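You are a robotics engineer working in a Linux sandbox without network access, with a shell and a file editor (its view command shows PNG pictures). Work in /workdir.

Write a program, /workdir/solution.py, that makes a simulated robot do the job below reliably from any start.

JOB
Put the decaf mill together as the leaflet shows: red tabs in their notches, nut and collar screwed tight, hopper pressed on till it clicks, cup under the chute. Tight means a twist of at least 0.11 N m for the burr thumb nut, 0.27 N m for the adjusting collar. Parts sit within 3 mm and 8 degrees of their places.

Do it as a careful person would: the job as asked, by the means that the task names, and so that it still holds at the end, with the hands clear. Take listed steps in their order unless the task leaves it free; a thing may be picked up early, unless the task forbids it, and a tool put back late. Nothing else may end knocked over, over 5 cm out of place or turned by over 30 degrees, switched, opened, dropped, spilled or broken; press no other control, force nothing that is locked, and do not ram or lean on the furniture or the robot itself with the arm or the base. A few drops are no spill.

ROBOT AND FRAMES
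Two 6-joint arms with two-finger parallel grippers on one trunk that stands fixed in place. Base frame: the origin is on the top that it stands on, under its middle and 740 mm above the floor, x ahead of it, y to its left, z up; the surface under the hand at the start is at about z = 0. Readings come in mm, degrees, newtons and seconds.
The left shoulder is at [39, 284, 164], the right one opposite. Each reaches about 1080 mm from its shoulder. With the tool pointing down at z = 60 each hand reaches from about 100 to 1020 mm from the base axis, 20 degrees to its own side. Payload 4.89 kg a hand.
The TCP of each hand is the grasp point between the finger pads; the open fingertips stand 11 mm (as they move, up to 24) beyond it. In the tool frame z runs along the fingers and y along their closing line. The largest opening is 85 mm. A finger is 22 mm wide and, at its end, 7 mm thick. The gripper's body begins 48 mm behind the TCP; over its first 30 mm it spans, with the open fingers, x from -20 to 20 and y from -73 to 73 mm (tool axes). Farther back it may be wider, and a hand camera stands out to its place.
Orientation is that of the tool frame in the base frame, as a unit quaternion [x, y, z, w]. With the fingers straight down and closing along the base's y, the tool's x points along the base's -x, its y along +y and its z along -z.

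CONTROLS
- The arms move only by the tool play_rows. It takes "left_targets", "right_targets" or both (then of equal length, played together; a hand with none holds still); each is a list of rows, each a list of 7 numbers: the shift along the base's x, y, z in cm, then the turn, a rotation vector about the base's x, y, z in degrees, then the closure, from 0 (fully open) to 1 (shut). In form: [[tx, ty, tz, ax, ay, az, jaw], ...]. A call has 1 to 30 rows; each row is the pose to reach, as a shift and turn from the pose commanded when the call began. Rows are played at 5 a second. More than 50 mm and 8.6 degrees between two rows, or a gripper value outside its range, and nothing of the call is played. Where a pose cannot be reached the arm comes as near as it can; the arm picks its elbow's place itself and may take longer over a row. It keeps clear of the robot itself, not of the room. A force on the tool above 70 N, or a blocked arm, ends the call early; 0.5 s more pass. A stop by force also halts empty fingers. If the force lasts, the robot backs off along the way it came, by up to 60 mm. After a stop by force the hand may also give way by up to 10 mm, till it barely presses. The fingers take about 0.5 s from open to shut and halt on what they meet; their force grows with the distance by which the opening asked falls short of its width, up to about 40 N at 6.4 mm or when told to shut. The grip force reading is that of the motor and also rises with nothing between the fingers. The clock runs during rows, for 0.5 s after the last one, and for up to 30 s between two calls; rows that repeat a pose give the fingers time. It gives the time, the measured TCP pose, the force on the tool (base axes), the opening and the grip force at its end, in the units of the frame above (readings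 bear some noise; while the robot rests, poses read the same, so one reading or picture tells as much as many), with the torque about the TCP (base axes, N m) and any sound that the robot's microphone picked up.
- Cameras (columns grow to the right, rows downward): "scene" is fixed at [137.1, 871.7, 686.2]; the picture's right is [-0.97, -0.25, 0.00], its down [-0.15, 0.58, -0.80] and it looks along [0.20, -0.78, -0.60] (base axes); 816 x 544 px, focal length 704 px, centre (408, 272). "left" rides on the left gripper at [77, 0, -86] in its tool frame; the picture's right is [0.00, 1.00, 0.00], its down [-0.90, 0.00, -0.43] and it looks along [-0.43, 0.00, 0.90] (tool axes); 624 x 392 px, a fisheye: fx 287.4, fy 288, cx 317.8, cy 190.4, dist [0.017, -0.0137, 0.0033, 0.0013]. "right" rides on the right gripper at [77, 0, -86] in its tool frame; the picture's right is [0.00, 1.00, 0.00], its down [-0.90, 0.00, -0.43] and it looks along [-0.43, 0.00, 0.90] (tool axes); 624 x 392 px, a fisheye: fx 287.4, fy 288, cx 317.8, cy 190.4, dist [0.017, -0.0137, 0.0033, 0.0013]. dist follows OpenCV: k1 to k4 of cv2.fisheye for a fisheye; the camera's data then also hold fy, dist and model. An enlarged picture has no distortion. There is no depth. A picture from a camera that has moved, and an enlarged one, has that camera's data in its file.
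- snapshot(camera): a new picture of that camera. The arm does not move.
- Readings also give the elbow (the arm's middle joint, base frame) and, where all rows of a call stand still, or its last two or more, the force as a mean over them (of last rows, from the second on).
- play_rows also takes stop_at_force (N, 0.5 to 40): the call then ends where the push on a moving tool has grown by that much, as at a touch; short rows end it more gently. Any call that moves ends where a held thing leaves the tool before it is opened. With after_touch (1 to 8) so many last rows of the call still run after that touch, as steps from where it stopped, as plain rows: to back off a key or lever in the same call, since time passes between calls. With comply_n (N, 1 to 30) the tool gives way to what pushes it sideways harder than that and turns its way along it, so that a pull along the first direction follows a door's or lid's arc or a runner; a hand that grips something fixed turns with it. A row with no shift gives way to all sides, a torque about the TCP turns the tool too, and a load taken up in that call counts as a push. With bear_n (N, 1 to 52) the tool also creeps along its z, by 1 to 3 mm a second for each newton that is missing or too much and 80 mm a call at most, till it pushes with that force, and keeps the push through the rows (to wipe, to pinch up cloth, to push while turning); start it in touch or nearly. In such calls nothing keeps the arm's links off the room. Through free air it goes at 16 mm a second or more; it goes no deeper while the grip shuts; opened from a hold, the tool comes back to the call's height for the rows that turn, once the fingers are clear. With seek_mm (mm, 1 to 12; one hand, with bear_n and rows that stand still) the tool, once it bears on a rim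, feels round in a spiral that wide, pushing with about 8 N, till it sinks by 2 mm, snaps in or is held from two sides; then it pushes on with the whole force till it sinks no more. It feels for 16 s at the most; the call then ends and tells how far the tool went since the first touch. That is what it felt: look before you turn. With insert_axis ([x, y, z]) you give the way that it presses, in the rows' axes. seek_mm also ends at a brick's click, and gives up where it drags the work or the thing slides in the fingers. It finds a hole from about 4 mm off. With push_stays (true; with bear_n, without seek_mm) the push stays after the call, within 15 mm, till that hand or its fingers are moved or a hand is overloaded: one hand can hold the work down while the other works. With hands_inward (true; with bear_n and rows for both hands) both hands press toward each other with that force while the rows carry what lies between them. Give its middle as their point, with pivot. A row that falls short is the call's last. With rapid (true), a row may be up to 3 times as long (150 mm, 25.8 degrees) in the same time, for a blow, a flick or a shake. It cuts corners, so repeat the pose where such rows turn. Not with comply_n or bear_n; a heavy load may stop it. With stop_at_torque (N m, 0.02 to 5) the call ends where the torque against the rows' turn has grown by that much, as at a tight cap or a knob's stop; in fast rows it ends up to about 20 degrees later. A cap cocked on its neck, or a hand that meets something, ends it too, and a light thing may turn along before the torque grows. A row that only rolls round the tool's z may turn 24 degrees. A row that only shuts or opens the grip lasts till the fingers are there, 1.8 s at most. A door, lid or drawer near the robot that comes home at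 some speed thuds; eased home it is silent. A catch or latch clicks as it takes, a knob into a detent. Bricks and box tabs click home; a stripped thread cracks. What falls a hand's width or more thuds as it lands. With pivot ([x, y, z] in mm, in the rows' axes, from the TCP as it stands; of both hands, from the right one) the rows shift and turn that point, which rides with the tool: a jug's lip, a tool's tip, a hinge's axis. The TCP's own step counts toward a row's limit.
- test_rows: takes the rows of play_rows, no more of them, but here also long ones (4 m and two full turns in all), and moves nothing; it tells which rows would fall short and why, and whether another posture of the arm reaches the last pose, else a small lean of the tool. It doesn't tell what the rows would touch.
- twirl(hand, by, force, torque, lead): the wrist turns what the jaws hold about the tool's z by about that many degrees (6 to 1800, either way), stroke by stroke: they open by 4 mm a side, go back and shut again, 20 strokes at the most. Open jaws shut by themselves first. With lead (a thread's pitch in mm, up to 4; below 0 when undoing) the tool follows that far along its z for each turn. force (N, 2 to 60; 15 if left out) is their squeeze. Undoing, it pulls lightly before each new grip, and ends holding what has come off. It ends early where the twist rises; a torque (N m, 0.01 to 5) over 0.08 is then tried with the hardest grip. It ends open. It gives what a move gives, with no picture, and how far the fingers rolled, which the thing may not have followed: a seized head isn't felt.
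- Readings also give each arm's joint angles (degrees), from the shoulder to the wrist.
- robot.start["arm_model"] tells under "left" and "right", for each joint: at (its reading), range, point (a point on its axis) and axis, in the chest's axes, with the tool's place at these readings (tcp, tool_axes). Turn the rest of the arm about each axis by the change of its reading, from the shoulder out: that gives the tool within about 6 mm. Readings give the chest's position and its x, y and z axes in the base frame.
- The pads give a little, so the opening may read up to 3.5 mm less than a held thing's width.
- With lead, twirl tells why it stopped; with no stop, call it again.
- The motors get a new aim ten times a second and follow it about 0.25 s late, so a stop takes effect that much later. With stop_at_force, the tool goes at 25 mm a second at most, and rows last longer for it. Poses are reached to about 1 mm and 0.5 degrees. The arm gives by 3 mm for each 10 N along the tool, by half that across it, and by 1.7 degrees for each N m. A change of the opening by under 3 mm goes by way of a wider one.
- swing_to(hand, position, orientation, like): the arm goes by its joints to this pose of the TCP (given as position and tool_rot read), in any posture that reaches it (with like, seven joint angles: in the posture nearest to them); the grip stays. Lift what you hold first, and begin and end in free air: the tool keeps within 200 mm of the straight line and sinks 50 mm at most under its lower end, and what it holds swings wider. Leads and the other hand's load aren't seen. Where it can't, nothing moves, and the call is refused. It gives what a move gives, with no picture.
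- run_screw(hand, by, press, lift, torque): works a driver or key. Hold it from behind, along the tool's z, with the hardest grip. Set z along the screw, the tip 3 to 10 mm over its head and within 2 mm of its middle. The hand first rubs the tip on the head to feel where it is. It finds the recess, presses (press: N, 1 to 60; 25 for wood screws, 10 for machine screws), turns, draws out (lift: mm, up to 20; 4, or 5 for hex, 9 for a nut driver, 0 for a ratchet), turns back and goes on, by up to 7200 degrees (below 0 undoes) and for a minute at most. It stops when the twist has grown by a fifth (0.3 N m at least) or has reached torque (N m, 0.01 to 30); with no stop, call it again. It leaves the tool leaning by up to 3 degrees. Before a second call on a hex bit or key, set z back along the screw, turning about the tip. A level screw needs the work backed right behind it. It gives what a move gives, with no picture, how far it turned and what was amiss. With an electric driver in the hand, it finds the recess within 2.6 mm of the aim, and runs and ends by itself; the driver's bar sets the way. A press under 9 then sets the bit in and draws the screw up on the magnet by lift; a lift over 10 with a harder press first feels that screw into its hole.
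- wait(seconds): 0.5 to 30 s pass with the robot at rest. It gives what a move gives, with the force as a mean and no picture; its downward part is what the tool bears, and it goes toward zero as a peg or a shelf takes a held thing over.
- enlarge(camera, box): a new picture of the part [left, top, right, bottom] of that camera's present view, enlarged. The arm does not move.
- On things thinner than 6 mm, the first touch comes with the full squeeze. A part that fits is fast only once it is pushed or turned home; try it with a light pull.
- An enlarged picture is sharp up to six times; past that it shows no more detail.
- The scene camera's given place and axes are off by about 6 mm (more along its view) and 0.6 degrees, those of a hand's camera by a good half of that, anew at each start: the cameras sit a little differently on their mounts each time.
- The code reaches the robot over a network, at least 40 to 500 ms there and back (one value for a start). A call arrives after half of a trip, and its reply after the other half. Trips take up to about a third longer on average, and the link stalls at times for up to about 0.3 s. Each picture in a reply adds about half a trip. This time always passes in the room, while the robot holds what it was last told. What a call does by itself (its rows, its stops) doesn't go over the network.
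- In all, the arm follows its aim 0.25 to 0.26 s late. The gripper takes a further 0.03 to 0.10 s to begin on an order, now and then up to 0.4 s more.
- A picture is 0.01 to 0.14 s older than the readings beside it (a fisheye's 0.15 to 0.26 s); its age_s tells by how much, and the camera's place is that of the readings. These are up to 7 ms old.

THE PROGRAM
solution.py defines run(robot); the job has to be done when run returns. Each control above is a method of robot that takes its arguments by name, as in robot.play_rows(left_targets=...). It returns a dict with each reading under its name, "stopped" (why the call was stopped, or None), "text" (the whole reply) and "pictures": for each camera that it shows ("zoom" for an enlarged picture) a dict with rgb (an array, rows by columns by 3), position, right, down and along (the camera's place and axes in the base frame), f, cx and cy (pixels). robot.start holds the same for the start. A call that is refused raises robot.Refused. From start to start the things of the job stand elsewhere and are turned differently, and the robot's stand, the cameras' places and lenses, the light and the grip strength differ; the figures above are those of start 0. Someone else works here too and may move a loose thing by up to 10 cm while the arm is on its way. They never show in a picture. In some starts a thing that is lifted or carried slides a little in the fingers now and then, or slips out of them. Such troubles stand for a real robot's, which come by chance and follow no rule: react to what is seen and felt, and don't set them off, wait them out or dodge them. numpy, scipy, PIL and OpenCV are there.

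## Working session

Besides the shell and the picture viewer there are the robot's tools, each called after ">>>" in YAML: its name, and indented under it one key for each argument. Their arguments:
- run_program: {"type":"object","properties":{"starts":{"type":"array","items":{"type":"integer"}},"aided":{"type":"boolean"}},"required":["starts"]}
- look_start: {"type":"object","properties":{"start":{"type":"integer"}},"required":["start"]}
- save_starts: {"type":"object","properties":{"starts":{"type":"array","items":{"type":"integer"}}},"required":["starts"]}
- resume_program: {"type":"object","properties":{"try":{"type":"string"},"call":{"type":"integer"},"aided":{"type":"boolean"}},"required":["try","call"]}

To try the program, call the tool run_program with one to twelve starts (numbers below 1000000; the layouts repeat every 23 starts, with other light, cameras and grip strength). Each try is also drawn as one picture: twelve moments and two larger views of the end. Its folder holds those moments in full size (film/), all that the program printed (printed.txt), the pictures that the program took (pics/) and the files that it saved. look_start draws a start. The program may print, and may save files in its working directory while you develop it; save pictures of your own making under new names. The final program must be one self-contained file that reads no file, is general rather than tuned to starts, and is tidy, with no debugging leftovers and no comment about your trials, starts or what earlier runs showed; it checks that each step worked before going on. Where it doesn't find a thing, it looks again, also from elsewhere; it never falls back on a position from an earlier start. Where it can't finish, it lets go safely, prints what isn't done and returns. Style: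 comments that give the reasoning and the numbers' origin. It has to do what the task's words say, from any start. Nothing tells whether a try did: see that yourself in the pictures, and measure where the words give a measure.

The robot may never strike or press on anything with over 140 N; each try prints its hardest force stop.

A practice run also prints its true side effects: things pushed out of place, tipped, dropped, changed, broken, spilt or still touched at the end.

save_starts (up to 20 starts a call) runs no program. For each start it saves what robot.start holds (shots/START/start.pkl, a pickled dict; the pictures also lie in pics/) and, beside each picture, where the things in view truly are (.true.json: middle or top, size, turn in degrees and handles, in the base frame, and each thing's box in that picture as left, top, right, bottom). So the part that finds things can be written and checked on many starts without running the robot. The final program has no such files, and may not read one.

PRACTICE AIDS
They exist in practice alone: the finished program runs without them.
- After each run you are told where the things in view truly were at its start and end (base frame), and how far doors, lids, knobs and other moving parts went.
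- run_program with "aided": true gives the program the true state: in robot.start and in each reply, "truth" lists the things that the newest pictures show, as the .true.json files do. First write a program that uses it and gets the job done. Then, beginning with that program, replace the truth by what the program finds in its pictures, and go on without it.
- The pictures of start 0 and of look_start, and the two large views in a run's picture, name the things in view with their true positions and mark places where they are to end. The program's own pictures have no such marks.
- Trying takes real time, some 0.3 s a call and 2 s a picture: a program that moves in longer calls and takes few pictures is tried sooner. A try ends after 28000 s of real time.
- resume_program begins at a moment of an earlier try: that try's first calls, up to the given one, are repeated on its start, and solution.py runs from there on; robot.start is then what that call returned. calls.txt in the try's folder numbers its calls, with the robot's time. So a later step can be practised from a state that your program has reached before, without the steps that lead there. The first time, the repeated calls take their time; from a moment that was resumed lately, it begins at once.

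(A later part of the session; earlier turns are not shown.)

```bash
cd /workdir && cat src/5_rig.py
```

```text
class Rig:
    """The robot's controls, in poses of the base frame, with paths kept clear of the room."""

    ROOMY = 14  # mm kept from everything on the way; long moves end up to 3 mm off
    SHY = 18  # and so much more from the big links, or the robot's own guard stops the arm short

    def __init__(self, robot):
        self.robot, self.now = robot, robot.start
        self.jaw = {hand: float(np.clip(1 - self.gap(hand) / 85, 0, 1)) for hand in HANDS}
        self.held = dict.fromkeys(HANDS)  # a part's name and its pose in the tool frame
        self.room = {}  # name: list of Blocks
        self.floor = 0.0  # the wrist and hand stay above this height
        self.mounts = {hand: Pose() for hand in HANDS}  # true camera, seen from the stated one
        self.lens = {hand: robot.start["pictures"][hand] for hand in HANDS}
        self.camera = {hand: self.tool(hand).inverse() @ camera_pose(self.lens[hand]) for hand in HANDS}
        self.random = np.random.default_rng(0)
        self.sounds = []

    # --- readings

    def tool(self, hand):
        return Pose(self.now[hand + "_position"], Rotation.from_quat(self.now[hand + "_tool_rot"]).as_matrix())

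    def joints(self, hand):
        return np.delete(np.array(self.now[hand + "_joint angles"], float), 2)  # the third is a dummy

    def gap(self, hand):
        return float(self.now[hand + "_finger_gap"])

    def force(self, hand):
        return np.array(self.now[hand + "_force"], float)

    def call(self, control, **arguments):
        """Work a control; gives the reason for a stop, or None."""
        try:
            self.now = getattr(self.robot, control)(**arguments)
        except self.robot.Refused as refusal:
            raise Trouble(f"{control} was refused: {refusal}") from refusal
        if self.now.get("heard"):
            self.sounds.append(self.now["heard"])
        if "left the tool" in (self.now["stopped"] or ""):
            raise Trouble("it slipped out of the fingers")
        return self.now["stopped"]

    # --- pictures

    def aiming(self, hand, point, R, distance, row=0.0):
        """The tool pose that has `point` on the camera's axis, or `row` degrees above it."""
        camera = self.camera[hand]
        return Pose(point - R @ camera(distance * (turn(row * X) @ Z)), R)

    def enlarge(self, hand, box):
        box = np.clip(np.round(box), 0, [624, 392, 624, 392]).astype(int).tolist()
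        data = self.robot.enlarge(camera=hand, box=box)["pictures"]["zoom"]
        # The camera's pose is given with more digits than the tool's, so take the tool's from it.
        return Picture(data, hand, self.mounts, camera_pose(data) @ self.camera[hand].inverse(), self.gap(hand))

    def photo(self, hand, point, radius):
        """An enlarged picture of the ball of this radius round a point."""
        q = (self.tool(hand) @ self.camera[hand] @ self.mounts[hand]).inverse()(point)
        lens = self.lens[hand]
        off_axis = np.arctan2(np.hypot(q[0], q[1]), q[2])  # the fisheye is equidistant to 1 %
        middle = np.array([lens["cx"], lens["cy"]]) + lens["f"] * off_axis * unit(q[:2])
        half = np.clip(lens["f"] * np.arctan(radius / norm(q)), 48, 150)  # 48: no more detail below
        middle = np.clip(middle, half, np.array([624, 392]) - half)
        return self.enlarge(hand, np.concatenate([middle - half, middle + half]))

    # --- moves

    def play(self, hand, poses, opening=None, **options):
        """Run through tool poses; gives the reason for a stop, or None."""
        if opening is not None:
            self.jaw[hand] = float(np.clip(1 - opening / 85, 0, 1))
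        start = self.tool(hand)
        for first in range(0, len(poses), 30):
            rows = [np.concatenate([(pose.p - start.p) / 10, turn_of(pose.R @ start.R.T), [self.jaw[hand]]]).tolist()
                    for pose in poses[first:first + 30]]
            if self.call("play_rows", **{hand + "_targets": rows}, **options):
                return self.now["stopped"]
            start = poses[first + len(rows) - 1]
        return None

    def line(self, hand, goal, step=20.0, degrees=6.0, **options):
        """Go straight to a pose, `step` mm or `degrees` a row (rows are 0.2 s)."""
        start = self.tool(hand)
        count = int(np.ceil(max(norm(goal.p - start.p) / step, norm(turn_of(goal.R @ start.R.T)) / degrees, 1)))
        return self.play(hand, [start.toward(goal, k / count) for k in range(1, count + 1)], **options)

    def glide(self, hand, goal, step=20.0, **options):
        """A line through what should be free air."""
        stopped = self.line(hand, goal, step, **options)
        if stopped or norm(self.tool(hand).p - goal.p) > 6:
            raise Trouble(f"the {hand} hand was held up on its way ({stopped or 'out of reach'})")

    def settle(self, hand, goal, within=0.5, tries=6):
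        """The joints stick by about a millimetre, so correct by the readings till near enough."""
        for attempt in range(tries):
            tool = self.tool(hand)
            off = (goal.p - tool.p) @ goal.R
            if norm(off * [1, 1, 0.6]) < within and norm(turn_of(goal.R @ tool.R.T)) < 0.5:
                return
            self.glide(hand, tool.toward(goal, 0.75 if attempt else 1.0), step=4)

    def grip(self, hand, opening):
        self.play(hand, [self.tool(hand)], opening)

    def open_wide(self, hand):
        if self.gap(hand) < 80 and not self.held[hand]:
            self.rise(hand)
            self.grip(hand, 85)

    # --- paths

    def fence(self, ahead):
        """Keep the arms short of a wall ahead, and on the right within 250 mm of the arm's base."""
        self.room["walls"] = [Block(Pose(), (ahead, -3000, -100), (3000, 3000, 3000)),
                              Block(Pose(), (-3000, -3000, -100), (3000, -670, 3000))]

    def carried(self, hand):
        """Balls, in the tool frame, that fill the hand and what it holds."""
        balls = hand_balls(self.gap(hand))
        return np.vstack([balls, part_balls(*self.held[hand])]) if self.held[hand] else balls

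    def clearance(self, hand, joints, carried=None, ignore=(), partner=True, floor=None):
        """For rows of joint angles, the least distance (mm) to the room, the robot and itself."""
        carried = self.carried(hand) if carried is None else carried
        centres, radii, link = arm_balls(hand, joints, carried)
        least = self._apart(centres, radii, link >= 3, centres, radii + self.SHY, link <= 1)
        least = np.minimum(least, self._apart(centres, radii, link == 4, centres, radii, link == 2))
        balls, size, of = arm_balls(other(hand), self.joints(other(hand)), self.carried(other(hand)))
        counted = (of >= 0) if partner else np.arange(len(of)) < 4  # its first four cannot make way
        least = np.minimum(least, self._apart(centres, radii + self.SHY / 2 * (link <= 2), link >= 0,
                                              balls, size + self.SHY * (of <= 2), counted))
        lowest = (centres[:, link > 1, 2] - radii[link > 1]).min(axis=1)
        least = np.minimum(least, lowest - (self.floor if floor is None else floor))
        moving, size = centres[:, link > 0], radii[link > 0]
        for block in MAST + FEET + [b for name, blocks in self.room.items() if name not in ignore for b in blocks]:
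            least = np.minimum(least, (block.distance(moving) - size).min(axis=1))
        # Rows can only steer the arm while its wrist is well ahead of the base's axis.
        side, _, _, palm = links(joints)[:4]
        return np.minimum(least, np.sum((palm - BASE) * np.cross(side, Z), axis=1) - 70)

    @staticmethod
    def _apart(a, size_a, of_a, b, size_b, of_b):
        a, b = a[:, of_a], b[:, of_b]
        squares = (a * a).sum(-1)[:, :, None] + (b * b).sum(-1)[:, None] - 2 * a @ b.transpose(0, 2, 1)
        return (np.sqrt(np.maximum(squares, 0)) - size_a[of_a][:, None] - size_b[of_b]).min(axis=(1, 2))

    def rate(self, hand, tools, **conditions):
        """The clearance of each tool pose; far below zero for those out of reach."""
        found = [joints_for(hand, tool) for tool in tools]
        reached = [k for k, q in enumerate(found) if q is not None]
        least = np.full(len(tools), -999.0)
        for first in range(0, len(reached), 200):
            batch = reached[first:first + 200]
            least[batch] = self.clearance(hand, np.array([found[k] for k in batch]), **conditions)
        return least

    def effort(self, hand, tools):
        """How far the joints have to turn, in all, to each of these reachable poses."""
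        return np.abs([joints_for(hand, tool) for tool in tools] - self.joints(hand)) @ [1, 1, 1, 0.5, 0.5, 0.4]

    def find_path(self, hand, goal):
        """Joint waypoints to `goal`: direct, else over the top, else by two growing trees."""
        start = self.joints(hand)
        near_ends = np.minimum(self.clearance(hand, np.array([start, goal])), self.ROOMY) - 1

        def free(a, b):
            way = np.linspace(a, b, int(np.abs(b - a) @ [1, 1, 0.8, 0.4, 0.4, 0.15] / 1.2) + 2)
            # Near an end that is itself tight, ask for no more room than that end has.
            needed = [room + 0.7 * np.abs(way - end)[:, :5].max(axis=1) for room, end in zip(near_ends, (start, goal))]
            return bool(np.all(self.clearance(hand, way) >= np.minimum(np.minimum(*needed), self.ROOMY - 1)))

        def raised(joints, height):
            tool = tool_at(hand, joints)
            high = joints_for(hand, tool.shifted(Z * max(height - tool.p[2], 0)))
            return joints if high is None else high

        def shortened(path):
            short = [path[0]]
            while len(path) > 1:
                path = path[next(k for k in range(len(path) - 1, 0, -1) if k == 1 or free(path[0], path[k])):]
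                short.append(path[0])
            return short

        for height in (0, 150, 240, 330, 420):
            path = [start, raised(start, height), raised(goal, height), goal]
            if all(free(a, b) for a, b in zip(path, path[1:])):
                return shortened(path)
        trees = [[[start]], [[goal]]]  # each entry is a whole path from its root
        low = np.maximum(np.minimum(start, goal) - [50, 50, 50, 70, 25, 40], LOWEST)
        high = np.minimum(np.maximum(start, goal) + [50, 30, 30, 50, 25, 40], HIGHEST)
        for k in range(700):
            target = self.random.uniform(low, high)
            branch = min(trees[k % 2], key=lambda path: norm(path[-1] - target))
            target = branch[-1] + (target - branch[-1]) * min(1, self.random.uniform(10, 60) / norm(target - branch[-1]))
            if free(branch[-1], target):
                trees[k % 2].append(branch + [target])
                facing = min(trees[1 - k % 2], key=lambda path: norm(path[-1] - target))
                if free(facing[-1], target):
                    path = branch + [target] + facing[::-1]
                    return shortened(path[::-1] if k % 2 else path)
        raise NoWay(f"no clear path for the {hand} arm")

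    def follow(self, hand, path, speed):
        """Play joint waypoints as rows of at most `speed` mm, easing in and out of each leg."""
        poses, true_start = [], self.tool(hand)
        for a, b in zip(path, path[1:]):
            fine = [tool_at(hand, q) for q in np.linspace(a, b, 25)]
            effort = np.cumsum([0] + [max(norm(v.p - u.p) / speed, norm(turn_of(v.R @ u.R.T)) / 7.5,
                                          np.abs(b - a)[:4].max() / 24 / 7.0, 1e-6) for u, v in zip(fine, fine[1:])])
            count = int(np.ceil(effort[-1])) + 1
            strides = np.array([0.5] + [1] * (count - 2) + [0.5])
            shares = np.interp(np.cumsum(strides) / strides.sum() * effort[-1], effort, np.linspace(0, 1, 25))
            poses += [tool_at(hand, a + share * (b - a)) for share in shares]
        slip = true_start.p - tool_at(hand, path[0]).p  # the joints read to 0.1 degree only
        stopped = self.play(hand, [pose.shifted(slip) for pose in poses])
        if stopped or norm(self.tool(hand).p - poses[-1].p) > 12:
            raise Trouble(f"the {hand} arm did not get where it was sent ({stopped})")

    def make_way(self, hand, tools):
        """Park the other arm, by the smallest move, where it leaves these tool poses free."""
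        idle = other(hand)
        wanted = [q for q in (joints_for(hand, tool) for tool in tools) if q is not None]
        centres, radii, _ = arm_balls(hand, np.array(wanted), self.carried(hand))
        centres, radii = centres.reshape(1, -1, 3), np.tile(radii, len(wanted))

        def room_left(joints):
            balls, size, link = arm_balls(idle, joints, self.carried(idle))
            return self._apart(balls, size, link >= 0, centres, radii, radii > 0)

        present = self.joints(idle)
        enough = min(65, 0.9 * min(np.hypot(*(centres[0] - BASE * MIRROR[idle])[:, :2].T) - radii - 64))
        if room_left(present)[0] >= enough:
            return
        # Postures with the tool pointing down: an easy one, a drawn-in one and two upright ones.
        parks = np.array([(pan, lean, bend, lean + bend, 90, np.clip(present[5], -90, 90))
                          for pan in range(-150, 151, 15) for lean, bend in ((-15, 95), (-35, 105), (-25, 60), (-5, 25))],
                         float)
        parks = parks[self.clearance(idle, parks) > 30]
        left = np.array([room_left(park)[0] for park in parks])
        cost = np.abs(parks - present) @ [1, 0.5, 0.5, 0, 0, 0] + 20 * np.maximum(enough - left, 0)
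        for park in parks[np.argsort(cost)[:3]]:
            try:
                return self.follow(idle, self.find_path(idle, park), 42)
            except NoWay:
                continue
        raise NoWay(f"the {idle} arm cannot get out of the way")

    def lifted(self, hand, tool):
        """The pose straight above, at which all that the hand carries is at travelling height."""
        balls = self.carried(hand)
        return tool.shifted(Z * max(self.floor + self.ROOMY + 1 - np.min(tool(balls[:, :3])[:, 2] - balls[:, 3]), 0))

    def rise(self, hand):
        above = self.lifted(hand, self.tool(hand))
        if above.p[2] > self.tool(hand).p[2] + 4:
            self.glide(hand, above)

    def withdraw(self, hand):
        """Draw the arm in, high up on its own side."""
        self.rise(hand)
        self.follow(hand, self.find_path(hand, np.array([0.0, -25, 100, 75, 90, 0])), 30)

    def travel(self, hand, goal, then=()):
        """Go to a tool pose by a clear path; `then` are poses that are to be free afterwards.

        Below travelling height the hand goes only straight up, or feels its way straight down."""
        above = self.lifted(hand, goal)
        joints = joints_for(hand, above)
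        if joints is None:
            raise Trouble(f"a pose is out of the {hand} arm's reach")
        self.rise(hand)
        for crowded in (False, True):
            try:
                self.make_way(hand, [above, goal, *then])
                path = self.find_path(hand, joints)
                break
            except NoWay:
                if crowded:
                    raise
                self.withdraw(hand)  # with the arms close together, each may block the other
        self.follow(hand, path, 30 if self.held[hand] else 42)
        if above.p[2] > goal.p[2] + 1:
            self.glide(hand, goal, stop_at_force=6)
```

```bash
cd /workdir && cat src/6_scene.py
```

```text
# ---------------------------------------------------------------------------------------------
# The scene: where things are, and the looking that finds it out.
# ---------------------------------------------------------------------------------------------

STANDING = 40  # degrees; on the edge of a board a part that stands leans by up to 30
ANY_WAY = directions((0, 25, 70, 92, 115, 155, 180), 28)


def upright(yaw):
    """The tool pointing down, rolled by `yaw` about the vertical."""
    return turn(yaw * Z) @ DOWN


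def corners(pose, box):
    return pose(list(itertools.product(*zip(*box))))


def drum(pose, radius, height):
    return Block(pose, (-radius, -radius, 0), (radius, radius, height), round=True)


class Scene:
    CRUISE = 95  # height of all travel: the tallest loose part, askew on a board, reaches 88

    def __init__(self, rig):
        self.rig = rig
        self.at = {}  # name: pose of the foot of each loose part
        self.fitted = []  # names of the parts that are in their places
        self.mill, self.leaflet, self.boards = None, None, []
        self.calibrated = set()
        self.table_tone = {}  # hand: the bare table as that camera sees it
        # Till the room has been seen, the hands go no lower and no farther ahead than they start.
        starts = np.array([rig.tool(hand).p for hand in HANDS])
        rig.floor = starts[:, 2].min() - 30
        rig.fence(starts[:, 0].max() + 70)

    # --- bookkeeping

    def note(self, name, pose):
        self.at[name] = pose
        self.rig.room[name] = [drum(pose, PARTS[name].shape.radius, PARTS[name].shape.height)]

    def forget(self, name):
        self.at.pop(name, None)
        self.rig.room.pop(name, None)

    def note_mill(self, pose):
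        self.mill = Pose(pose.p * [1, 1, 0], turn(heading(pose.R[:, 0]) * Z))
        self.rig.room["mill"] = [Block(self.mill, *box) for box in (PLATE, BODY, CHUTE)]
        self.rig.room["stack"] = [drum(self.mill, 28, 136), drum(self.mill, 4, 167)] + [
            drum(self.place_of(name), PARTS[name].shape.radius, PARTS[name].shape.height) for name in self.fitted]

    def place_of(self, name):
        return self.mill @ Pose((HOLDER * (name == "cup"), 0, PARTS[name].seat))

    def top(self):
        return max([167] + [PARTS[name].seat + PARTS[name].shape.height for name in self.fitted])

    def slabs(self):
        """The flat things that a part can stand on, the table first."""
        return ([Block(Pose(), (-2000, -2000, -500), (2000, 2000, 0))]
                + [Block(board, *BOARD_BOX) for board in self.boards] + [Block(self.mill, *PLATE)])

    def on_ground(self, places):
        """The places, each at the height of what lies under it."""
        level = places * [1, 1, 0]
        heights = [np.where(slab.distance(level + Z) < 0, 2 * slab.half[2], 0) for slab in self.slabs()[1:]]
        return level + np.max(heights, axis=0)[:, None] * Z

    # --- the whole table

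    def overview(self, shift):
        """Eight pictures that cover the table from the robot's feet to the wall, most of it from
        two sides; the robot itself is blanked in them."""
        rig, pictures = self.rig, []
        ball = unit(corners(Pose(), ((-1, -1, -1), (1, 1, 1))).tolist() + [*np.eye(3), *-np.eye(3)])
        for hand, x, pitch in (("left", 440, -5), ("right", 440, -5), ("right", 300, 20), ("left", 300, 20)):
            rig.open_wide(hand)
            rig.travel(hand, Pose(np.add((x, 170, 380), shift) * MIRROR[hand], turn(pitch * Y) @ DOWN))
            for left in (98, 298):
                picture = rig.enlarge(hand, (left, 0, left + 240, 240))
                for block in MAST[:3] + FEET:
                    picture.blank(corners(block.local.inverse(), block.half * [[-0.8, -0.8, -1], [0.8, 0.8, 1]]))
                for box in finger_boxes(picture.gap):
                    picture.blank(corners(picture.tool, box))
                for arm in HANDS:
                    centres, radii, link = arm_balls(arm, rig.joints(arm), hand_balls(85))
                    for centre, radius in itertools.compress(zip(centres[0], radii), (link < 3) | (arm != hand)):
                        picture.blank(centre + 0.9 * radius * ball)
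                pictures.append(picture)
        return pictures

    def survey(self, wanted, fallen):
        """Find all that there is, from other places too if the mill or the wanted part is missing.

        A part that has `fallen` may lie any way up, and on the mill too."""
        for shift in ((0, 0, 0), (-40, 90, 20), (-60, -80, 40)):
            pictures = self.overview(shift)
            if self.find_leaflet(pictures) and self.find_mill(pictures, (330, 0, 0), (300, 420)):
                self.find_boards(pictures)
                for hand in set(HANDS) - self.calibrated:
                    self.calibrate(hand)
                self.find_parts(pictures, wanted if fallen or any(shift) else None)
                if wanted in self.at or self.find_on_mill(wanted):
                    return
        missing = "leaflet" if self.leaflet is None else "mill" if self.mill is None else PARTS[wanted].title
        raise Trouble(f"the {missing} is nowhere to be seen")

    def find_leaflet(self, pictures):
        places = grid((480, 100, 0), (220, 400), 8)
        score, pose = best_places(pictures, LEAFLET, spun(range(-12, 13, 3)), places, 5)[0]
        if score > 0.35:
            self.leaflet = pose
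            self.rig.room["leaflet"] = [Block(pose @ FACE, *FACE_BOX)]
            self.rig.fence(pose.p[0] + 205)  # the easel is 195 deep, and the wall is behind it
        return self.leaflet is not None

    def find_mill(self, pictures, middle, reach):
        """The round seat gives the place, whichever way the mill is turned; its outline the turn."""
        whole = mill_shape(self.fitted, outline=True)
        spots = best_places(pictures, mill_shape(self.fitted), [Pose()], grid(middle, reach, 4), 2.5, count=2)
        score, pose = max((best_places(pictures, whole, spun(range(0, 360, 5)), grid(spot.p, 4, 4), 3)[0]
                           for _, spot in spots), key=lambda match: match[0])
        if score > 0.33:
            self.note_mill(fit(pictures, whole, pose, [5, 5, 0.1, 0.01, 0.01, 4], (4, 2, 1)).pose)
            self.rig.floor = self.CRUISE
        return score > 0.33

    def find_boards(self, pictures):
        matches = best_places(pictures, BOARD, spun(range(-12, 13, 3)), grid((330, 0, 0), (240, 440), 8), 5, 2, 180)
        self.boards = [fit(pictures, BOARD, pose, [8, 8, 0.1, 0.01, 0.01, 3], (8, 4, 2)).pose
                       for score, pose in matches if score > 0.45]

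    def likeness(self, pictures, name):
        """A bonus for searches: how far (0 to 0.6) the pictures show the part's colour at each place."""
        part = PARTS[name]

        def bonus(R, places):
            total, seen = 0, 0.3
            for picture in pictures:
                pixels = picture.project(places[:, None] + part.skin @ R.T)[0]
                shown = sample(picture.open, pixels) * np.all((pixels > 0) & (pixels < picture.size), axis=-1)
                off = (tone(sample(picture.rgb, pixels)) - self.table_tone[picture.hand] - part.tone) / part.tone_spread
                total += np.mean(shown * np.exp(-0.5 * np.sum(off ** 2, axis=-1)), axis=1)
                seen += shown.mean(axis=1)
            return 0.6 * total / seen
        return bonus

    def find_parts(self, pictures, fallen):
        for picture in pictures:
            picture.blank(corners(self.leaflet @ FACE, ((0, -210, 0), (305, 210, 0))))
            for box in (BODY, CHUTE, ((-30, -30, 125), (30, 30, self.top() - 20))):
                picture.blank(corners(self.mill, box))
        places = self.on_ground(grid((290, 0, 0), (360, 520), 4))
        bare = places[places[:, 2] == 0][::7]
        for hand in HANDS:
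            self.table_tone[hand] = np.median(np.vstack([
                tone(picture.colours(bare[picture.shows(bare) & (sample(picture.open, picture.project(bare)[0]) > 0)]))
                for picture in pictures if picture.hand == hand]), axis=0)
        matches = []
        for name, part in PARTS.items():
            self.forget(name)
            if name not in self.fitted:
                axes = ANY_WAY if name == fallen else [Z]
                bonus = self.likeness(pictures, name)
                for _, pose in best_places(pictures, part.shape, [part.shape.resting(axis) for axis in axes],
                                           places, 2.5, 4, 30, bonus):
                    near = [turned for turned in directions((0, 15, 30, 90, 180), 17) if angle(turned, pose.axis) < 35]
                    local = grid(pose(part.middle) * [1, 1, 0], 6, 2)
                    matches.append((name, *best_places(
                        pictures, part.shape, [part.shape.resting(axis) for axis in near + [pose.axis]],
                        np.vstack([local, local + 8 * Z, self.on_ground(local)]), 1.5, bonus=bonus)[0]))
        # The surest matches go first, and no two parts can be in one place.
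        for name, score, pose in sorted(matches, key=lambda match: -match[1]):
            taken = any(norm((pose(PARTS[name].middle) - place(PARTS[rival].middle))[:2])
                        < 0.7 * (PARTS[name].shape.radius + PARTS[rival].shape.radius) for rival, place in self.at.items())
            if score > 0.55 and name not in self.at and not taken:
                self.note(name, pose)

    # --- close looks

    def viewpoints(self, hand, points, distances, pitches, ignore, row=0.0):
        """Tool poses that the arm can take to see the points, each with the share in plain view."""
        rig = self.rig
        views = [rig.aiming(hand, points.mean(axis=0), upright(yaw) @ turn(pitch * Y), distance, row)
                 for yaw in range(0, 360, 20) for pitch in pitches for distance in distances]
        views = list(itertools.compress(views, rig.rate(hand, views, partner=False) > rig.ROOMY + 2))
        if not views:
            raise Trouble(f"the {hand} camera cannot get a view")
        blocks = [block for name, some in rig.room.items() if name not in ignore for block in some] + MAST + FEET
        eyes = np.array([view(rig.camera[hand].p) for view in views])[:, None]
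        hidden = [hidden_by([(-block.half, block.half)], block.local(points + 0 * eyes), block.local(eyes))
                  for block in blocks]
        return views, 1 - np.any(hidden, axis=0).mean(axis=1)

    def pictures_of(self, hand, points, radius, ignore, pitches=(0, -18)):
        """One close picture after the other, each from a new side."""
        rig, middle, rays = self.rig, points.mean(axis=0), []
        rig.open_wide(hand)
        views, plain = self.viewpoints(hand, points, (180, 215, 250, 300), pitches, ignore)
        eyes = np.array([view(rig.camera[hand].p) for view in views]) - middle
        while True:
            novelty = [min([45] + [angle(eye, ray) for ray in rays]) / 45 for eye in eyes]
            best = np.argmax(3 * plain + 2 * np.array(novelty) - np.linalg.norm(eyes, axis=1) / 150
                             - rig.effort(hand, views) / 250)
            rig.travel(hand, views[best])
            rays.append(eyes[best])
            yield rig.photo(hand, middle, radius)

    def calibrate(self, hand):
        """Find a camera's true mount: the one with which views of the seat from all sides agree."""
        rig, shape, fits = self.rig, mill_shape(), []
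        point = self.mill(148 * Z)
        rig.open_wide(hand)
        for roll, pitch, distance in ((0, 25, 230), (0, 0, 170), (100, 0, 200), (0, -20, 190), (-100, 0, 200)):
            views = self.viewpoints(hand, point[None], (distance, distance + 50), (pitch,), ("stack",))[0]
            rig.travel(hand, min(views, key=lambda view: abs(joints_for(hand, view)[5] - roll) + view.p[2] / 2))
            picture = rig.photo(hand, point, 42)
            # A picture alone puts the seat somewhere within the errors of the mount, most of all in depth.
            across, ray = grid((0, 0, 0), 12, 1.2) @ picture.eye.R.T, unit(point - picture.eye.p)
            fits.append(max((fit([picture], shape, best_places([picture], shape, [self.mill], across + depth * ray, 1)[0][1],
                                 [5, 5, 5, 0.01, 0.01, 0.01], (1.5, 1, 0.6)) for depth in range(-15, 16, 5)),
                            key=lambda found: found.merit))
        matches, pose = [found.matches[0].settled(found.pose) for found in fits if found.support > 0.3], self.mill
        if len(matches) < 4:
            raise Trouble(f"the {hand} camera does not see the mill where it was")
        for _ in range(4):
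            pose = improve(matches, pose, self.mill, [10, 10, 0.5, 0.01, 0.01, 0.01], 0.2, with_mount=True)
        found = fit([match.picture for match in matches], shape, pose, [2, 2, 1, 0.01, 0.01, 3], (1, 0.6))
        if found.support < 0.4:
            rig.mounts[hand] = Pose()
            raise Trouble(f"the {hand} camera's views of the mill do not agree")
        self.note_mill(found.pose)
        self.calibrated.add(hand)

    def accept(self, name, found):
        """Take a fit of a loose part as its place, if the picture bears it out."""
        part, pose = PARTS[name], found.pose
        if found.support < part.clear:
            self.forget(name)
            raise Trouble(f"the {part.title} is not where it was")
        if name == "seal" and pose.axis[2] < 0:  # it is the same both ways up
            pose = pose.turned(turn(180 * pose.R[:, 0]), pose(part.middle))
        if angle(pose.axis, Z) < 3.5:  # nothing here rests at so small a slant: it stands flat
            pose = pose.turned(swing(pose.axis, Z), pose(part.middle))
        self.note(name, pose)

    def examine(self, hand, name):
        """Two close pictures of a loose part give its place and its attitude; the ring may take
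        more, till a tab shows. Gives the pictures."""
        part, guess = PARTS[name], self.at[name]
        low = guess.p[2] - part.shape.resting(guess.axis).p[2]
        source = self.pictures_of(hand, guess(part.skin + Z), part.shape.span + 14, (name, "stack"),
                                  (-18,) if name == "ring" else (0, -18))
        pictures = [next(source), next(source)]
        # The survey may have taken it for the wrong way up, or a board's thickness too high or low.
        axes = [axis for axis in directions(range(0, 181, 10), 11) if abs(axis @ guess.axis) > 0.8]
        local = grid(guess(part.middle) * [1, 1, 0], 10, 1.5)
        places = np.vstack([local + z * Z for z in ((0, 8) if low < 11 else (low - 3, low, low + 3))])
        rough = best_places(pictures, part.shape, [part.shape.resting(axis) for axis in axes], places, 1, 4, 7)
        self.accept(name, max((pin_down(pictures, part.shape, pose) for _, pose in rough), key=lambda found: found.merit))
        while name == "ring" and angle(self.at[name].axis, Z) < STANDING:
            turned = with_tabs_seen(pictures, self.at[name])
            if turned:
                self.note(name, turned)
                break
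            if len(pictures) == 5:
                raise Trouble("the ring's red tabs do not show")
            pictures.append(next(source))
        return pictures

    def confirm(self, hand, name, pictures):
        """A last picture from just over the part: it must still be there, and is measured better."""
        part, pose = PARTS[name], self.at[name]
        picture = self.rig.photo(hand, pose(part.middle), part.shape.span + 8)
        found = fit([picture], part.shape, pose, [1, 1, 1, 2, 2, 0.01], (1.5, 1, 0.6))
        if found.support >= part.clear:
            found = fit(pictures + [picture], part.shape, pose, [2, 2, 2, 4, 4, 0.01], (1.2, 0.6))
        self.accept(name, found)

    def look_at_mill(self, hand):
        """Measure the mill again with the camera of the hand that is to work on it, as the two
        arms' readings differ by a millimetre. The wide picture gives its turn."""
        rig, seat, whole = self.rig, mill_shape(self.fitted), mill_shape(self.fitted, outline=True)
        pictures = [rig.photo(hand, self.mill(145 * Z), 45), rig.photo(hand, self.mill((35, 0, 50)), 130)]
        covers = [(PARTS[rig.held[hand][0]].shape, rig.tool(hand) @ rig.held[hand][1])] if rig.held[hand] else []
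        rough = best_places(pictures[:1], seat, [self.mill], grid((0, 0, 0), 9, 0.9), 0.8)[0][1]
        rough = best_places(pictures[1:], whole, [rough @ turned for turned in spun(range(-20, 21))], np.zeros((1, 3)), 1.2)[0][1]
        rough = fit(pictures, whole, rough, [2, 2, 0.1, 0.01, 0.01, 2], (1.5, 0.8), covers).pose
        found = fit(pictures[:1], seat, rough, [1, 1, 0.1, 0.01, 0.01, 0.3], (0.8, 0.6), covers)
        if found.support < 0.25:
            raise Trouble("the mill is not where it was")
        self.note_mill(found.pose)

    def inspect(self, hand, name):
        """Look from aside at a part that has been let go of: does it sit in its place?

        In one picture a part that stands too high looks shifted, so it is sought straight over
        its place."""
        part, place = PARTS[name], self.place_of(name)
        picture = next(self.pictures_of(hand, place(part.skin + Z * part.middle), part.shape.span + 16, ("stack", name), (-12,)))
        covers = [(mill_shape(self.fitted), self.mill)]
        stances = [place @ Pose(R=swing(Z, axis)) for axis in directions((0, 6, 12), 7)]
        column = np.vstack([grid(z * Z, 0.8, 0.8) for z in np.arange(-2, part.entry - part.seat + 6, 0.7)])
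        rough = [place] + [pose for _, pose in best_places([picture], part.shape, stances, column, 0.7, 2, 2)]
        sway = 1.5 if name == "cup" else 0.4
        found = max((fit([picture], part.shape, pose, [sway, sway, 1, 2, 2, 0.01], (1.5, 1, 0.6), covers)
                     for pose in rough), key=lambda match: match.merit)
        return found.support > part.clear and norm(found.pose.p - place.p) < 2.4 and angle(found.pose.axis, Z) < 6

    def find_on_mill(self, name):
        """Look for a part on top of the mill, or for the cup on its plate."""
        part, place = PARTS[name], self.place_of(name)
        hand = HANDS[int(place.p[1] < 0)]
        source = self.pictures_of(hand, place(circle(30, 15, 10)), part.shape.span + 45, ("stack", name))
        pictures = [next(source), next(source)]
        heights = np.arange(part.seat, part.entry + 6, 4)
        centred = np.vstack([grid(place.p * [1, 1, 0] + z * Z, 12, 2) for z in heights])
        astray = np.vstack([grid(place.p * [1, 1, 0] + z * Z, 48, 3) for z in {min(125, part.seat), *heights[::2]}])
        bonus, rough = self.likeness(pictures, name), []
        for axes, places in ((directions((0, 10, 20, 30), 11), centred), (ANY_WAY, astray)):
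            rough += best_places(pictures, part.shape, [part.shape.resting(axis) for axis in axes], places, 1.5, 3, 10, bonus)
        covers = [(mill_shape(self.fitted), self.mill)]
        found = max((pin_down(pictures, part.shape, pose, covers=covers) for _, pose in rough), key=lambda match: match.merit)
        if found.support > 1.2 * part.clear:
            self.accept(name, found)
        return name in self.at


def with_tabs_seen(pictures, ring):
    """The ring's pose, turned so that its red tabs lie on its y axis; None if no picture shows one."""
    radius, height, width = TAB
    best = (0, 0)
    for picture in pictures:
        points = ring(circle(radius, height, 360))
        facing = np.sum(unit(picture.eye.p - points) * (circle(1, 0, 360) @ ring.R.T), axis=1)
        # Wood is warm too, but only on a tab does red stand far above green: by 0.4 to 0.8 here.
        red = np.max(np.log(picture.colours([points, points - 1.5 * ring.axis]) + 25) @ [1, -1.6, 0.6], axis=0)
        red = np.clip((red - np.median(red) - 0.12) / 0.12, 0, 1) * (facing > 0.12) * picture.shows(points)
        share = np.mean([np.roll(red, k) for k in range(-(width // 2), width // 2 + 1)], axis=0)
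        middle = share.argmax()
        near = wrap(np.arange(360) - middle)
        if share[middle] > 0.7:  # of those that show a tab, the most frontal picture is the truest
            best = max(best, (facing[middle], middle + np.average(near, weights=red * (np.abs(near) < width))))
    return ring @ Pose(R=turn(wrap(best[1] - 90, 180) * Z)) if best[0] else None
```

```bash
cd /workdir && cat src/7_job.py
```

```text
# ---------------------------------------------------------------------------------------------
# The job. Each part is looked at, taken, brought over the mill, set in, driven home, let go of
# and looked at again. Whatever goes wrong on the way raises Trouble, and the step starts afresh.
# ---------------------------------------------------------------------------------------------

# Height of the foot where the thread takes, its pitch, and the twist to end with: a third or
# more above what the task calls tight (0.11 and 0.27 N m). Both threads are right-handed.
THREADS = {"nut": (164, 1.25, 0.17), "collar": (133, 2.0, 0.36)}
SNAPS = ("hopper", "lid")
TRIES = 6  # for each part; one that lies upside down takes three


class Grasp:
    """A hand that closes on a part to `width`; `local` is the tool's pose in the part's frame."""

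    def __init__(self, hand, local, width, merit):
        self.hand, self.local, self.width, self.merit = hand, local, width, merit
        self.opening = min(width + 12, 85)

    def on(self, part, slabs):
        """The tool's pose, and by how much it had to be drawn back to clear the ground."""
        tool = part @ self.local
        tips = np.vstack([tool([(x, side * (gap / 2 + y), tip_reach(gap)) for x in (-11, 0, 11) for y in (-1, 9)
                                for side in (-1, 1)]) for gap in (self.width, self.opening)])
        backs = np.arange(0, 30, 0.5)
        clear = np.min([slab.distance(tips - backs[:, None, None] * tool.axis).min(axis=1) for slab in slabs], axis=0)
        back = backs[np.argmax(clear >= 1.4)]
        return tool.shifted(-back * tool.axis), back


class Job:
    def __init__(self, robot):
        self.rig = Rig(robot)
        self.scene = Scene(self.rig)
        self.failed = []  # hand and tool pose of grasps that led to trouble
        self.hand, self.grasp = None, None  # the hand at work, and its latest grasp
        self.handled = False  # whether the part in question has been touched yet

    def run(self):
        for name, part in PARTS.items():
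            self.failed, self.handled = [], False
            for _ in range(TRIES):
                try:
                    if self.mount(name):
                        break
                except Trouble as trouble:
                    print(f"{part.title}: {trouble}")
                    self.scene.forget(name)
                    self.recover()
            if name not in self.scene.fitted:
                break
            print(f"{part.title}: in place")
        for hand in HANDS:
            with contextlib.suppress(Trouble):
                self.rig.withdraw(hand)
        missing = [part.title for name, part in PARTS.items() if name not in self.scene.fitted]
        print("Not done: " + ", ".join(missing) if missing else "The mill is put together.")

    def mount(self, name):
        """Gives True when the part is in place, False if it has only been turned over so far."""
        scene = self.scene
        if name not in scene.at:
            scene.survey(name, self.handled)
        lay = self.take(name)
        if angle(lay.axis, Z) > STANDING:
            self.lift()
            self.set_down()
            return False
        if name == "cup":
            self.lift()
            self.serve()
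        else:
            if not self.begun(name, lay):
                self.lift()
                self.set_in(name)
            self.drive_home(name)
        self.let_go()
        if not (scene.inspect(self.hand, name) or scene.inspect(other(self.hand), name)):
            raise Trouble("it is not seen to sit in its place")
        scene.fitted.append(name)
        scene.note_mill(scene.mill)
        return True

    def begun(self, name, pose):
        """Whether a part is on its way into its place, so that it must not be pulled at."""
        off = pose.p - self.scene.place_of(name).p
        return norm(off[:2]) < 3 and angle(pose.axis, Z) < 6 and pose.p[2] < PARTS[name].entry - 1.5

    def recover(self):
        """Empty the hand, without dropping what it holds, and bring it up into free air."""
        rig, hand = self.rig, self.hand
        if hand is None:
            return
        for step in range(3):
            with contextlib.suppress(Trouble):
                rig.call("wait", seconds=1.0)  # for what has fallen to come to rest
                if rig.held[hand] and rig.gap(hand) > self.grasp.width - 5 and step < 2:
                    name, pose = rig.held[hand]
                    if not self.begun(name, rig.tool(hand) @ pose):
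                        self.lift()
                        self.set_down()
                return self.let_go()

    # --- taking a part

    def ways_to_grip(self, name, hand):
        part, pose, grasps = PARTS[name], self.scene.at[name], []
        if angle(pose.axis, Z) > STANDING:
            # It is turned over about the closing line, so the tool leans away from where the top is to go.
            width, half = 2 * part.shape.radius, self.turning_over(name, pose.axis) / 2
            ways = range(0, 360, 20) if pose.axis[2] < -0.97 else [heading(pose.axis)]
            for way, lean, side in itertools.product(ways, half * np.array([1, 0.7, 0.4, 0]), (0, 180)):
                R = turn(way * Z) @ turn(lean * Y) @ upright(side)
                tool = Pose(pose(part.waist) - R[:, 2] * (tip_reach(width) - min(part.shape.radius / 3, 8)), R)
                grasps.append(Grasp(hand, pose.inverse() @ tool, width, lean / 3))
            return grasps
        # Next to the mill the hand must lean away from it, and with the cup away from the chute.
        # Next to a board's edge it helps to grip with one side of the pads.
        styles = [(0, 0), (0, 5), (0, -5), (14, 6), (-14, -6), (28, 6), (-28, -6), (42, 6), (-42, -6)]
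        for lean, aside in [(lean, 0) for lean in (18, 30, 45, 60, -30, -45, -60)] if name == "cup" else styles:
            R = DOWN @ turn(-lean * Y)
            crossing = (part.tips + (11 - abs(aside)) * abs(np.sin(np.radians(lean))) * (name != "cup")) * Z
            grip = Pose(crossing - R @ (aside, 0, tip_reach(part.width)), R)
            merit = -abs(lean) / 5 - abs(aside) / 2
            if name == "cup":
                grip = grip.shifted(10 * (Z + grip.axis))
                merit += self.cup_route(hand, grip)[0]
            # The ring is best held with a tab toward the camera, which can then check its turn.
            grasps += [Grasp(hand, turned @ grip, part.width, merit + 5 * abs(turned.R[1, 0]) * (name == "ring"))
                       for turned in spun(range(0, 360, 15))]
        return grasps

    @staticmethod
    def turning_over(name, axis):
        """How far a fallen part is turned in one go: it falls the last 15 degrees by itself. One
        that is upside down is laid on its side first, unless it is too flat to lie there."""
        shape = PARTS[name].shape
        return min(angle(axis, Z) - 15, 80 if shape.height > 1.15 * shape.radius else 112)

    def approach(self, name, tool):
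        """Poses on the way to a grasp: over it, where the last picture is taken, and at it."""
        pose, shape = self.scene.at[name], PARTS[name].shape
        rims = pose(np.vstack([circle(radius, z, 12) for radius, z in shape.rims]))
        clear = tip_reach(0) + 4 - np.min((rims - tool.p) @ tool.axis)
        poses = [tool.shifted(-back * tool.axis) for back in (clear + 16, clear, clear / 2, 0)]
        return [poses[0].shifted(Z * rise) for rise in (70, 35)] + poses

    def choose_grasp(self, name, preferred=None):
        """The grasp that best combines its own merit with room, depth and a wrist in mid range."""
        rig, part, pose, slabs = self.rig, PARTS[name], self.scene.at[name], self.scene.slabs()
        grasps = [grasp for hand in HANDS for grasp in self.ways_to_grip(name, hand)]
        for grasp in grasps:
            grasp.merit += 2 * np.tanh(pose.p[1] * MIRROR[grasp.hand][1] / 100) + 5 * (grasp.hand == preferred) - sum(
                8 * np.exp(-norm(turn_of(pose.R @ grasp.local.R @ R.T)) / 40) for hand, R in self.failed if hand == grasp.hand)
        best, chosen = -np.inf, None
        for grasp in sorted(grasps, key=lambda grasp: -grasp.merit):
            if grasp.merit <= best:
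                break
            tool, back = grasp.on(pose, slabs)
            merit = grasp.merit - 25 * back / (part.shape.height - part.tips)
            if merit > best and back < 0.6 * (part.shape.height - part.tips):
                room = rig.rate(grasp.hand, self.approach(name, tool) + [tool.shifted(45 * Z), tool.shifted(90 * Z)],
                                carried=hand_balls(grasp.opening), partner=False, floor=-15,
                                ignore=(name, "stack") if pose.p[2] > 100 else (name,)).min()
                merit += min(room - 10, 0) - abs(joints_for(grasp.hand, tool)[5]) / 60 if room > 1 else -np.inf
                best, chosen = (merit, grasp) if merit > best else (best, chosen)
        if chosen is None:
            raise Trouble("no hand can get at it")
        return chosen

    def take(self, name):
        """Close a hand on the part, where it lies; gives its pose."""
        rig, scene, pictures = self.rig, self.scene, {}
        grasp = self.choose_grasp(name)
        while grasp.hand not in pictures:  # a hand goes only by what its own camera has seen
            self.hand = grasp.hand
            pictures[grasp.hand] = scene.examine(grasp.hand, name)
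            grasp = self.choose_grasp(name, grasp.hand)
        self.hand, self.grasp, hand = grasp.hand, grasp, grasp.hand
        tool = grasp.on(scene.at[name], scene.slabs())[0]
        self.failed.append((hand, tool.R))
        rig.grip(hand, grasp.opening)
        way = self.approach(name, tool)
        rig.travel(hand, way[2], way)
        scene.confirm(hand, name, pictures[hand])
        pose = scene.at[name]
        tool = grasp.on(pose, scene.slabs())[0]
        over = self.approach(name, tool)[3]
        rig.glide(hand, over, 8)
        rig.settle(hand, over, 0.7)
        self.handled = True
        if rig.line(hand, tool, 4, stop_at_force=5):
            if norm(rig.tool(hand).p - tool.p) > 3.5:
                raise Trouble("the fingers met something on the way down")
            tool = rig.tool(hand).shifted(-1.2 * tool.axis)  # they touch the ground
        rig.settle(hand, tool, 0.7, 3)
        rig.grip(hand, 0)
        if abs(rig.gap(hand) - grasp.width) > 3.5:
            raise Trouble(f"the fingers closed to {rig.gap(hand):.0f} mm, not {grasp.width:.0f}")
        # The pads centre the part between them and set it square.
        held = rig.tool(hand).inverse() @ pose
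        held = held.turned(swing(held.axis, held.axis * [1, 0, 1]), held(PARTS[name].middle))
        rig.held[hand] = name, Pose(held.p * [1, 0, 1], held.R)
        scene.forget(name)
        return pose

    def lift(self):
        """Raise the held part straight up, clear of the table's things, or of the mill if it is over that."""
        rig, hand = self.rig, self.hand
        tool = rig.tool(hand)
        foot = (tool @ rig.held[hand][1]).p
        local = self.scene.mill.inverse()(foot)
        if foot[2] > 100 and norm(local[:2]) < 80:
            rig.glide(hand, tool.shifted(Z * max(self.scene.top() + 22 - foot[2], 1)), 8, stop_at_force=12)
        elif foot[2] < 70 and norm(local[:2] - (HOLDER, 0)) < 24:  # from under the chute
            rig.glide(hand, tool.shifted(Z * (22 - foot[2])), 4)
            rig.glide(hand, rig.tool(hand).shifted(self.scene.mill.R[:, 0] * (HOLDER + 30 - local[0])), 8)
        else:
            rig.glide(hand, tool.shifted(12 * Z), 6)
        rig.rise(hand)

    def look_in_hand(self):
        """Measure how the part sits in the fingers: as it was gripped, unless another pose, slid or
        swung between the pads, fits clearly better."""
        rig, hand = self.rig, self.hand
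        name, held = rig.held[hand]
        part = PARTS[name]
        picture = rig.photo(hand, (rig.tool(hand) @ held)(part.middle), part.shape.span + 10)
        tool = picture.tool
        found = fit([picture], part.shape, tool @ held, [0.8, 0.8, 0.8, 1.5, 1.5, 0.01], (1.5, 1, 0.6))
        pads = Z * (tip_reach(rig.gap(hand)) - 6)
        stances = [tool @ held.turned(turn(swung * Y), pads) for swung in range(-30, 31, 3)]
        slides = np.array([(x, 0, z) for x in np.arange(-8, 8.1, 0.8) for z in np.arange(-6, 12.1, 1.5)]) @ tool.R.T
        for _, pose in best_places([picture], part.shape, stances, slides, 0.7, 3, 2):
            slid = fit([picture], part.shape, pose, [1, 1, 1, 2, 2, 0.01], (1.5, 1, 0.6))
            found = slid if slid.support > 1.15 * found.support else found
        if found.support < 0.8 * part.clear:
            raise Trouble("it is not seen in the fingers")
        pose = name == "ring" and with_tabs_seen([picture], found.pose) or found.pose
        rig.held[hand] = name, tool.inverse() @ pose

    @staticmethod
    def way_out(tool):
        return [tool.shifted(rise * Z - 25 * tool.axis) for rise in (0, 35, 70)]

    def let_go(self):
        """Open a little and draw the fingers back into free air."""
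        rig, hand = self.rig, self.hand
        held, rig.held[hand] = rig.held[hand], None
        rig.grip(hand, min(max(rig.gap(hand), self.grasp.width if self.grasp else 0) + 8, 85))
        tool = rig.tool(hand)
        if tool.p[2] < rig.floor:
            rig.glide(hand, self.way_out(tool)[0], 8)
        elif self.scene.mill and norm((tool.p - self.scene.mill.p)[:2]) < 80:
            top = max(self.scene.top(), (tool @ held[1]).p[2] + PARTS[held[0]].shape.height if held else 0)
            rig.glide(hand, tool.shifted(Z * max(top + 45 - tool.p[2], 1)), 8)
        rig.rise(hand)

    def set_down(self):
        """Put the held part on a free spot of the table, turned toward upright as far as the
        hand can lean."""
        rig, scene, hand = self.rig, self.scene, self.hand
        name, held = rig.held[hand]
        part, tool = PARTS[name], rig.tool(hand)
        level = swing(tool.R[:, 1], tool.R[:, 1] * [1, 1, 0]) @ tool.R
        axis = level @ held.axis
        most = self.turning_over(name, axis) if angle(axis, Z) > STANDING else angle(axis, Z)
        ways = [turn(sign * share * level[:, 1]) @ level for share in np.linspace(0, most, 12) for sign in (-1, 1)]
        R = min((R for R in ways if angle(R[:, 2], -Z) < 61), key=lambda R: angle(R @ held.axis, Z) + angle(R[:, 2], -Z) / 20)
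        stance = part.shape.resting(R @ held.axis)
        spots = scene.on_ground(grid((330, 0, 0), (210, 350), 35))
        rim = circle(part.shape.span + 18, 0, 12)
        spots = spots[[np.ptp(scene.on_ground(spot + rim)[:, 2]) == 0 and spot[2] < 10 for spot in spots]]
        room = np.min([block.distance(spots + 5 * Z) for block in MAST + FEET + sum(rig.room.values(), [])], axis=0)
        merit = np.minimum(room, 130) - np.linalg.norm(spots - tool.p, axis=1) / 10
        options = [Pose(spot + turn(yaw * Z) @ (stance.p - R @ held.p), turn(yaw * Z) @ R)
                   for spot in spots[np.argsort(-merit)[:10]] for yaw in range(0, 360, 30)]
        room = np.min([rig.rate(hand, [option.shifted(rise * Z) for option in options], carried=hand_balls(rig.gap(hand) + 8),
                                partner=False, floor=-20) for rise in (0, 50, 110)], axis=0)
        options = list(itertools.compress(options, room > min(18, room.max() - 2)))
        if room.max() < 3:
            raise Trouble("there is no free spot to put it down")
        goal = options[np.argmin(rig.effort(hand, options) + np.arange(len(options)))]
        rig.travel(hand, goal.shifted(16 * Z), [goal])
        rig.line(hand, goal.shifted(-8 * Z), 2, stop_at_force=3)
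        pose = rig.tool(hand) @ held
        self.let_go()
        settled = Z if angle(pose.axis, Z) < 75 else unit(pose.axis * [1, 1, 0])
        scene.note(name, part.shape.resting(settled).shifted(scene.on_ground(pose(part.middle)[None])[0]))

    # --- at the mill

    def foot(self):
        """Where the held part's foot is, in the mill's frame."""
        return (self.scene.mill.inverse() @ self.rig.tool(self.hand) @ self.rig.held[self.hand][1]).p

    def tool_for(self, foot, spin):
        """The tool pose that holds the part upright, with its foot at this place of the mill's frame."""
        return self.scene.mill @ Pose(foot, turn(spin * Z)) @ self.rig.held[self.hand][1].inverse()

    def set_in(self, name):
        """Lower the part into its place till it rests there, or on the start of its thread."""
        rig, scene, hand, part = self.rig, self.scene, self.hand, PARTS[name]
        height = scene.top() + 24
        for _ in range(3):
            # From 55 mm aside the camera looks past the part, nearly straight down on the seat.
            spins = np.array([0, 180]) if name == "ring" else np.arange(0, 360, 15)
            overs = [self.tool_for(height * Z, spin) for spin in spins]
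            views = [over.shifted(15 * Z - 55 * unit(over.R[:, 0] * [1, 1, 0])) for over in overs]
            room = np.min([rig.rate(hand, tools, partner=False, ignore=("stack",)) for tools in
                           (overs, views, [self.tool_for(part.entry * Z, spin) for spin in spins])], axis=0)
            if room.max() < 3:
                raise Trouble("it cannot be brought over the mill as it is held")
            # With the wrist near the middle of its range, it can turn both ways.
            best = np.argmax([min(clear, 16) - abs(joints_for(hand, over)[5]) / 30 if clear >= 3 else -99
                              for clear, over in zip(room, overs)])
            spin = spins[best]
            rig.travel(hand, views[best], [turned for way in (-90, 0, 90) for turned in [self.tool_for(part.seat * Z, spin + way)]])
            scene.look_at_mill(hand)
            rig.glide(hand, self.tool_for(height * Z, spin), 15)
            before = rig.held[hand][1]
            self.look_in_hand()
            if name == "ring" and before.R[:, 0] @ rig.held[hand][1].R[:, 0] < 0:
                spin += 180
            if self.lower(name, spin):
                return
            self.lift()
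        raise Trouble("it does not go into its place")

    def press(self, force, rows=6, **options):
        """Bear straight down; gives the height of the part's foot."""
        rig, hand = self.rig, self.hand
        rig.play(hand, [rig.tool(hand)] * rows, bear_n=force, insert_axis=[0, 0, -1], **options)
        return self.foot()[2]

    def lower(self, name, spin):
        rig, hand, part = self.rig, self.hand, PARTS[name]
        goal = THREADS[name][0] if name in THREADS else part.seat + 3 * (name in SNAPS)
        rig.sounds.clear()
        if self.foot()[2] > 172 and part.entry < 160:  # a wide part first passes over the shaft
            rig.glide(hand, self.tool_for(171 * Z, spin), 8, stop_at_force=8)
        rig.line(hand, self.tool_for((part.entry + 4) * Z, spin), 5, stop_at_force=8)
        if self.foot()[2] > part.entry + 7:
            return False
        rig.settle(hand, self.tool_for((part.entry + 3) * Z, spin), 0.4)
        if self.press(7, int(min(30, 10 + (part.entry - goal) / 2.5))) < goal + 1.4:
            return True
        if name == "ring":  # the tabs may rest beside their notches
            for way in (4, -8, 12, -16, 8):
                tool, foot = rig.tool(hand), self.scene.mill(self.foot())
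                rig.line(hand, tool.turned(turn(way * Z), foot), degrees=1, bear_n=5, insert_axis=[0, 0, -1])
                if self.foot()[2] < goal + 2.5:
                    return self.press(7) < goal + 1.4
        self.press(9, seek_mm=3)
        return self.press(7, 12) < goal + 1.4

    def drive_home(self, name):
        rig, hand, part = self.rig, self.hand, PARTS[name]
        if name in THREADS:
            return self.screw(name)
        if name in SNAPS:
            for force in (12, 18, 25):
                if rig.sounds and self.foot()[2] < part.seat + 2.5:
                    return
                self.press(force)
            if self.foot()[2] > part.seat + 1.5:
                raise Trouble("it does not click home")

    def screw(self, name):
        rig, hand, part = self.rig, self.hand, PARTS[name]
        start, pitch, torque = THREADS[name]
        tool = rig.tool(hand)
        # The wrist turns about its own axis, which must be the thread's; else grip the part anew.
        true = Pose([*self.scene.mill.p[:2], self.foot()[2] + part.tips + tip_reach(part.width)],
                    swing(tool.axis, -Z) @ tool.R)
        if norm(true.p - tool.p) > 1.8 or angle(tool.axis, -Z) > 2:
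            rig.grip(hand, part.width + 10)
            rig.glide(hand, true, 3)
            rig.settle(hand, true)
        for _ in range(int((start - part.seat) / pitch / 2) + 3):
            stopped = rig.call("twirl", hand=hand, by=720, force=25, torque=torque, lead=pitch)
            rig.jaw[hand] = 1 - rig.gap(hand) / 85
            if "rose to the torque" in (stopped or ""):
                return
        raise Trouble("it does not come tight")

    # --- the cup

    def cup_route(self, hand, grip):
        """The best way to bring the cup under the chute, with the tool at `grip` in the cup's frame:
        its merit, the cup's spin, and the places in the mill's frame that its foot passes.

        It comes down beside the chute and goes in 7 mm up, over the holder's ridge and under the
        chute's lip."""
        home, routes, tools = np.array([HOLDER, 0, PARTS["cup"].seat]), [], []
        for aside, entry in itertools.product(range(-60, 61, 15), ((112, 0), (104, 30), (104, -30), (82, 46), (82, -46))):
            spin, way = aside - heading(-grip.axis), np.array([(*entry, 120), (*entry, 70), (*entry, 21), home + 7 * Z, home])
            routes.append((-(abs(aside) + abs(entry[1])) / 40, spin, way))
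            tools += [self.scene.mill @ Pose(foot, turn(spin * Z)) @ grip for foot in way]
            tools += self.way_out(tools[-1])
        room = self.rig.rate(hand, tools, carried=hand_balls(PARTS["cup"].width + 8), partner=False, floor=0,
                             ignore=("cup",)).reshape(len(routes), -1).min(axis=1)
        return max(((merit + min(clear, 8) if clear > 1 else -np.inf, spin, way)
                    for (merit, spin, way), clear in zip(routes, room)), key=lambda route: route[0])

    def serve(self):
        rig, scene, hand = self.rig, self.scene, self.hand
        views, plain = scene.viewpoints(hand, scene.mill(circle(30, 147, 10)), (230, 280), (0, 10), ("stack",), 18)
        rig.travel(hand, views[np.argmax(plain - rig.effort(hand, views) / 500)])
        scene.look_at_mill(hand)
        self.look_in_hand()
        merit, spin, way = self.cup_route(hand, rig.held[hand][1].inverse())
        if merit == -np.inf:
            raise Trouble("it cannot be brought under the chute as it is held")
        rig.travel(hand, self.tool_for(way[0], spin), [self.tool_for(foot, spin) for foot in way])
        self.look_in_hand()
        for foot in way[1:4]:
            rig.glide(hand, self.tool_for(foot, spin), 5, stop_at_force=6)
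        rig.settle(hand, self.tool_for(way[3], spin), 0.5)
        rig.line(hand, self.tool_for(way[4] - 4 * Z, spin), 1.5, stop_at_force=3)
        if self.foot()[2] > way[4][2] + 1.8:  # it stands on the holder's ridge
            self.press(8, seek_mm=4)


def run(robot):
    Job(robot).run()
```

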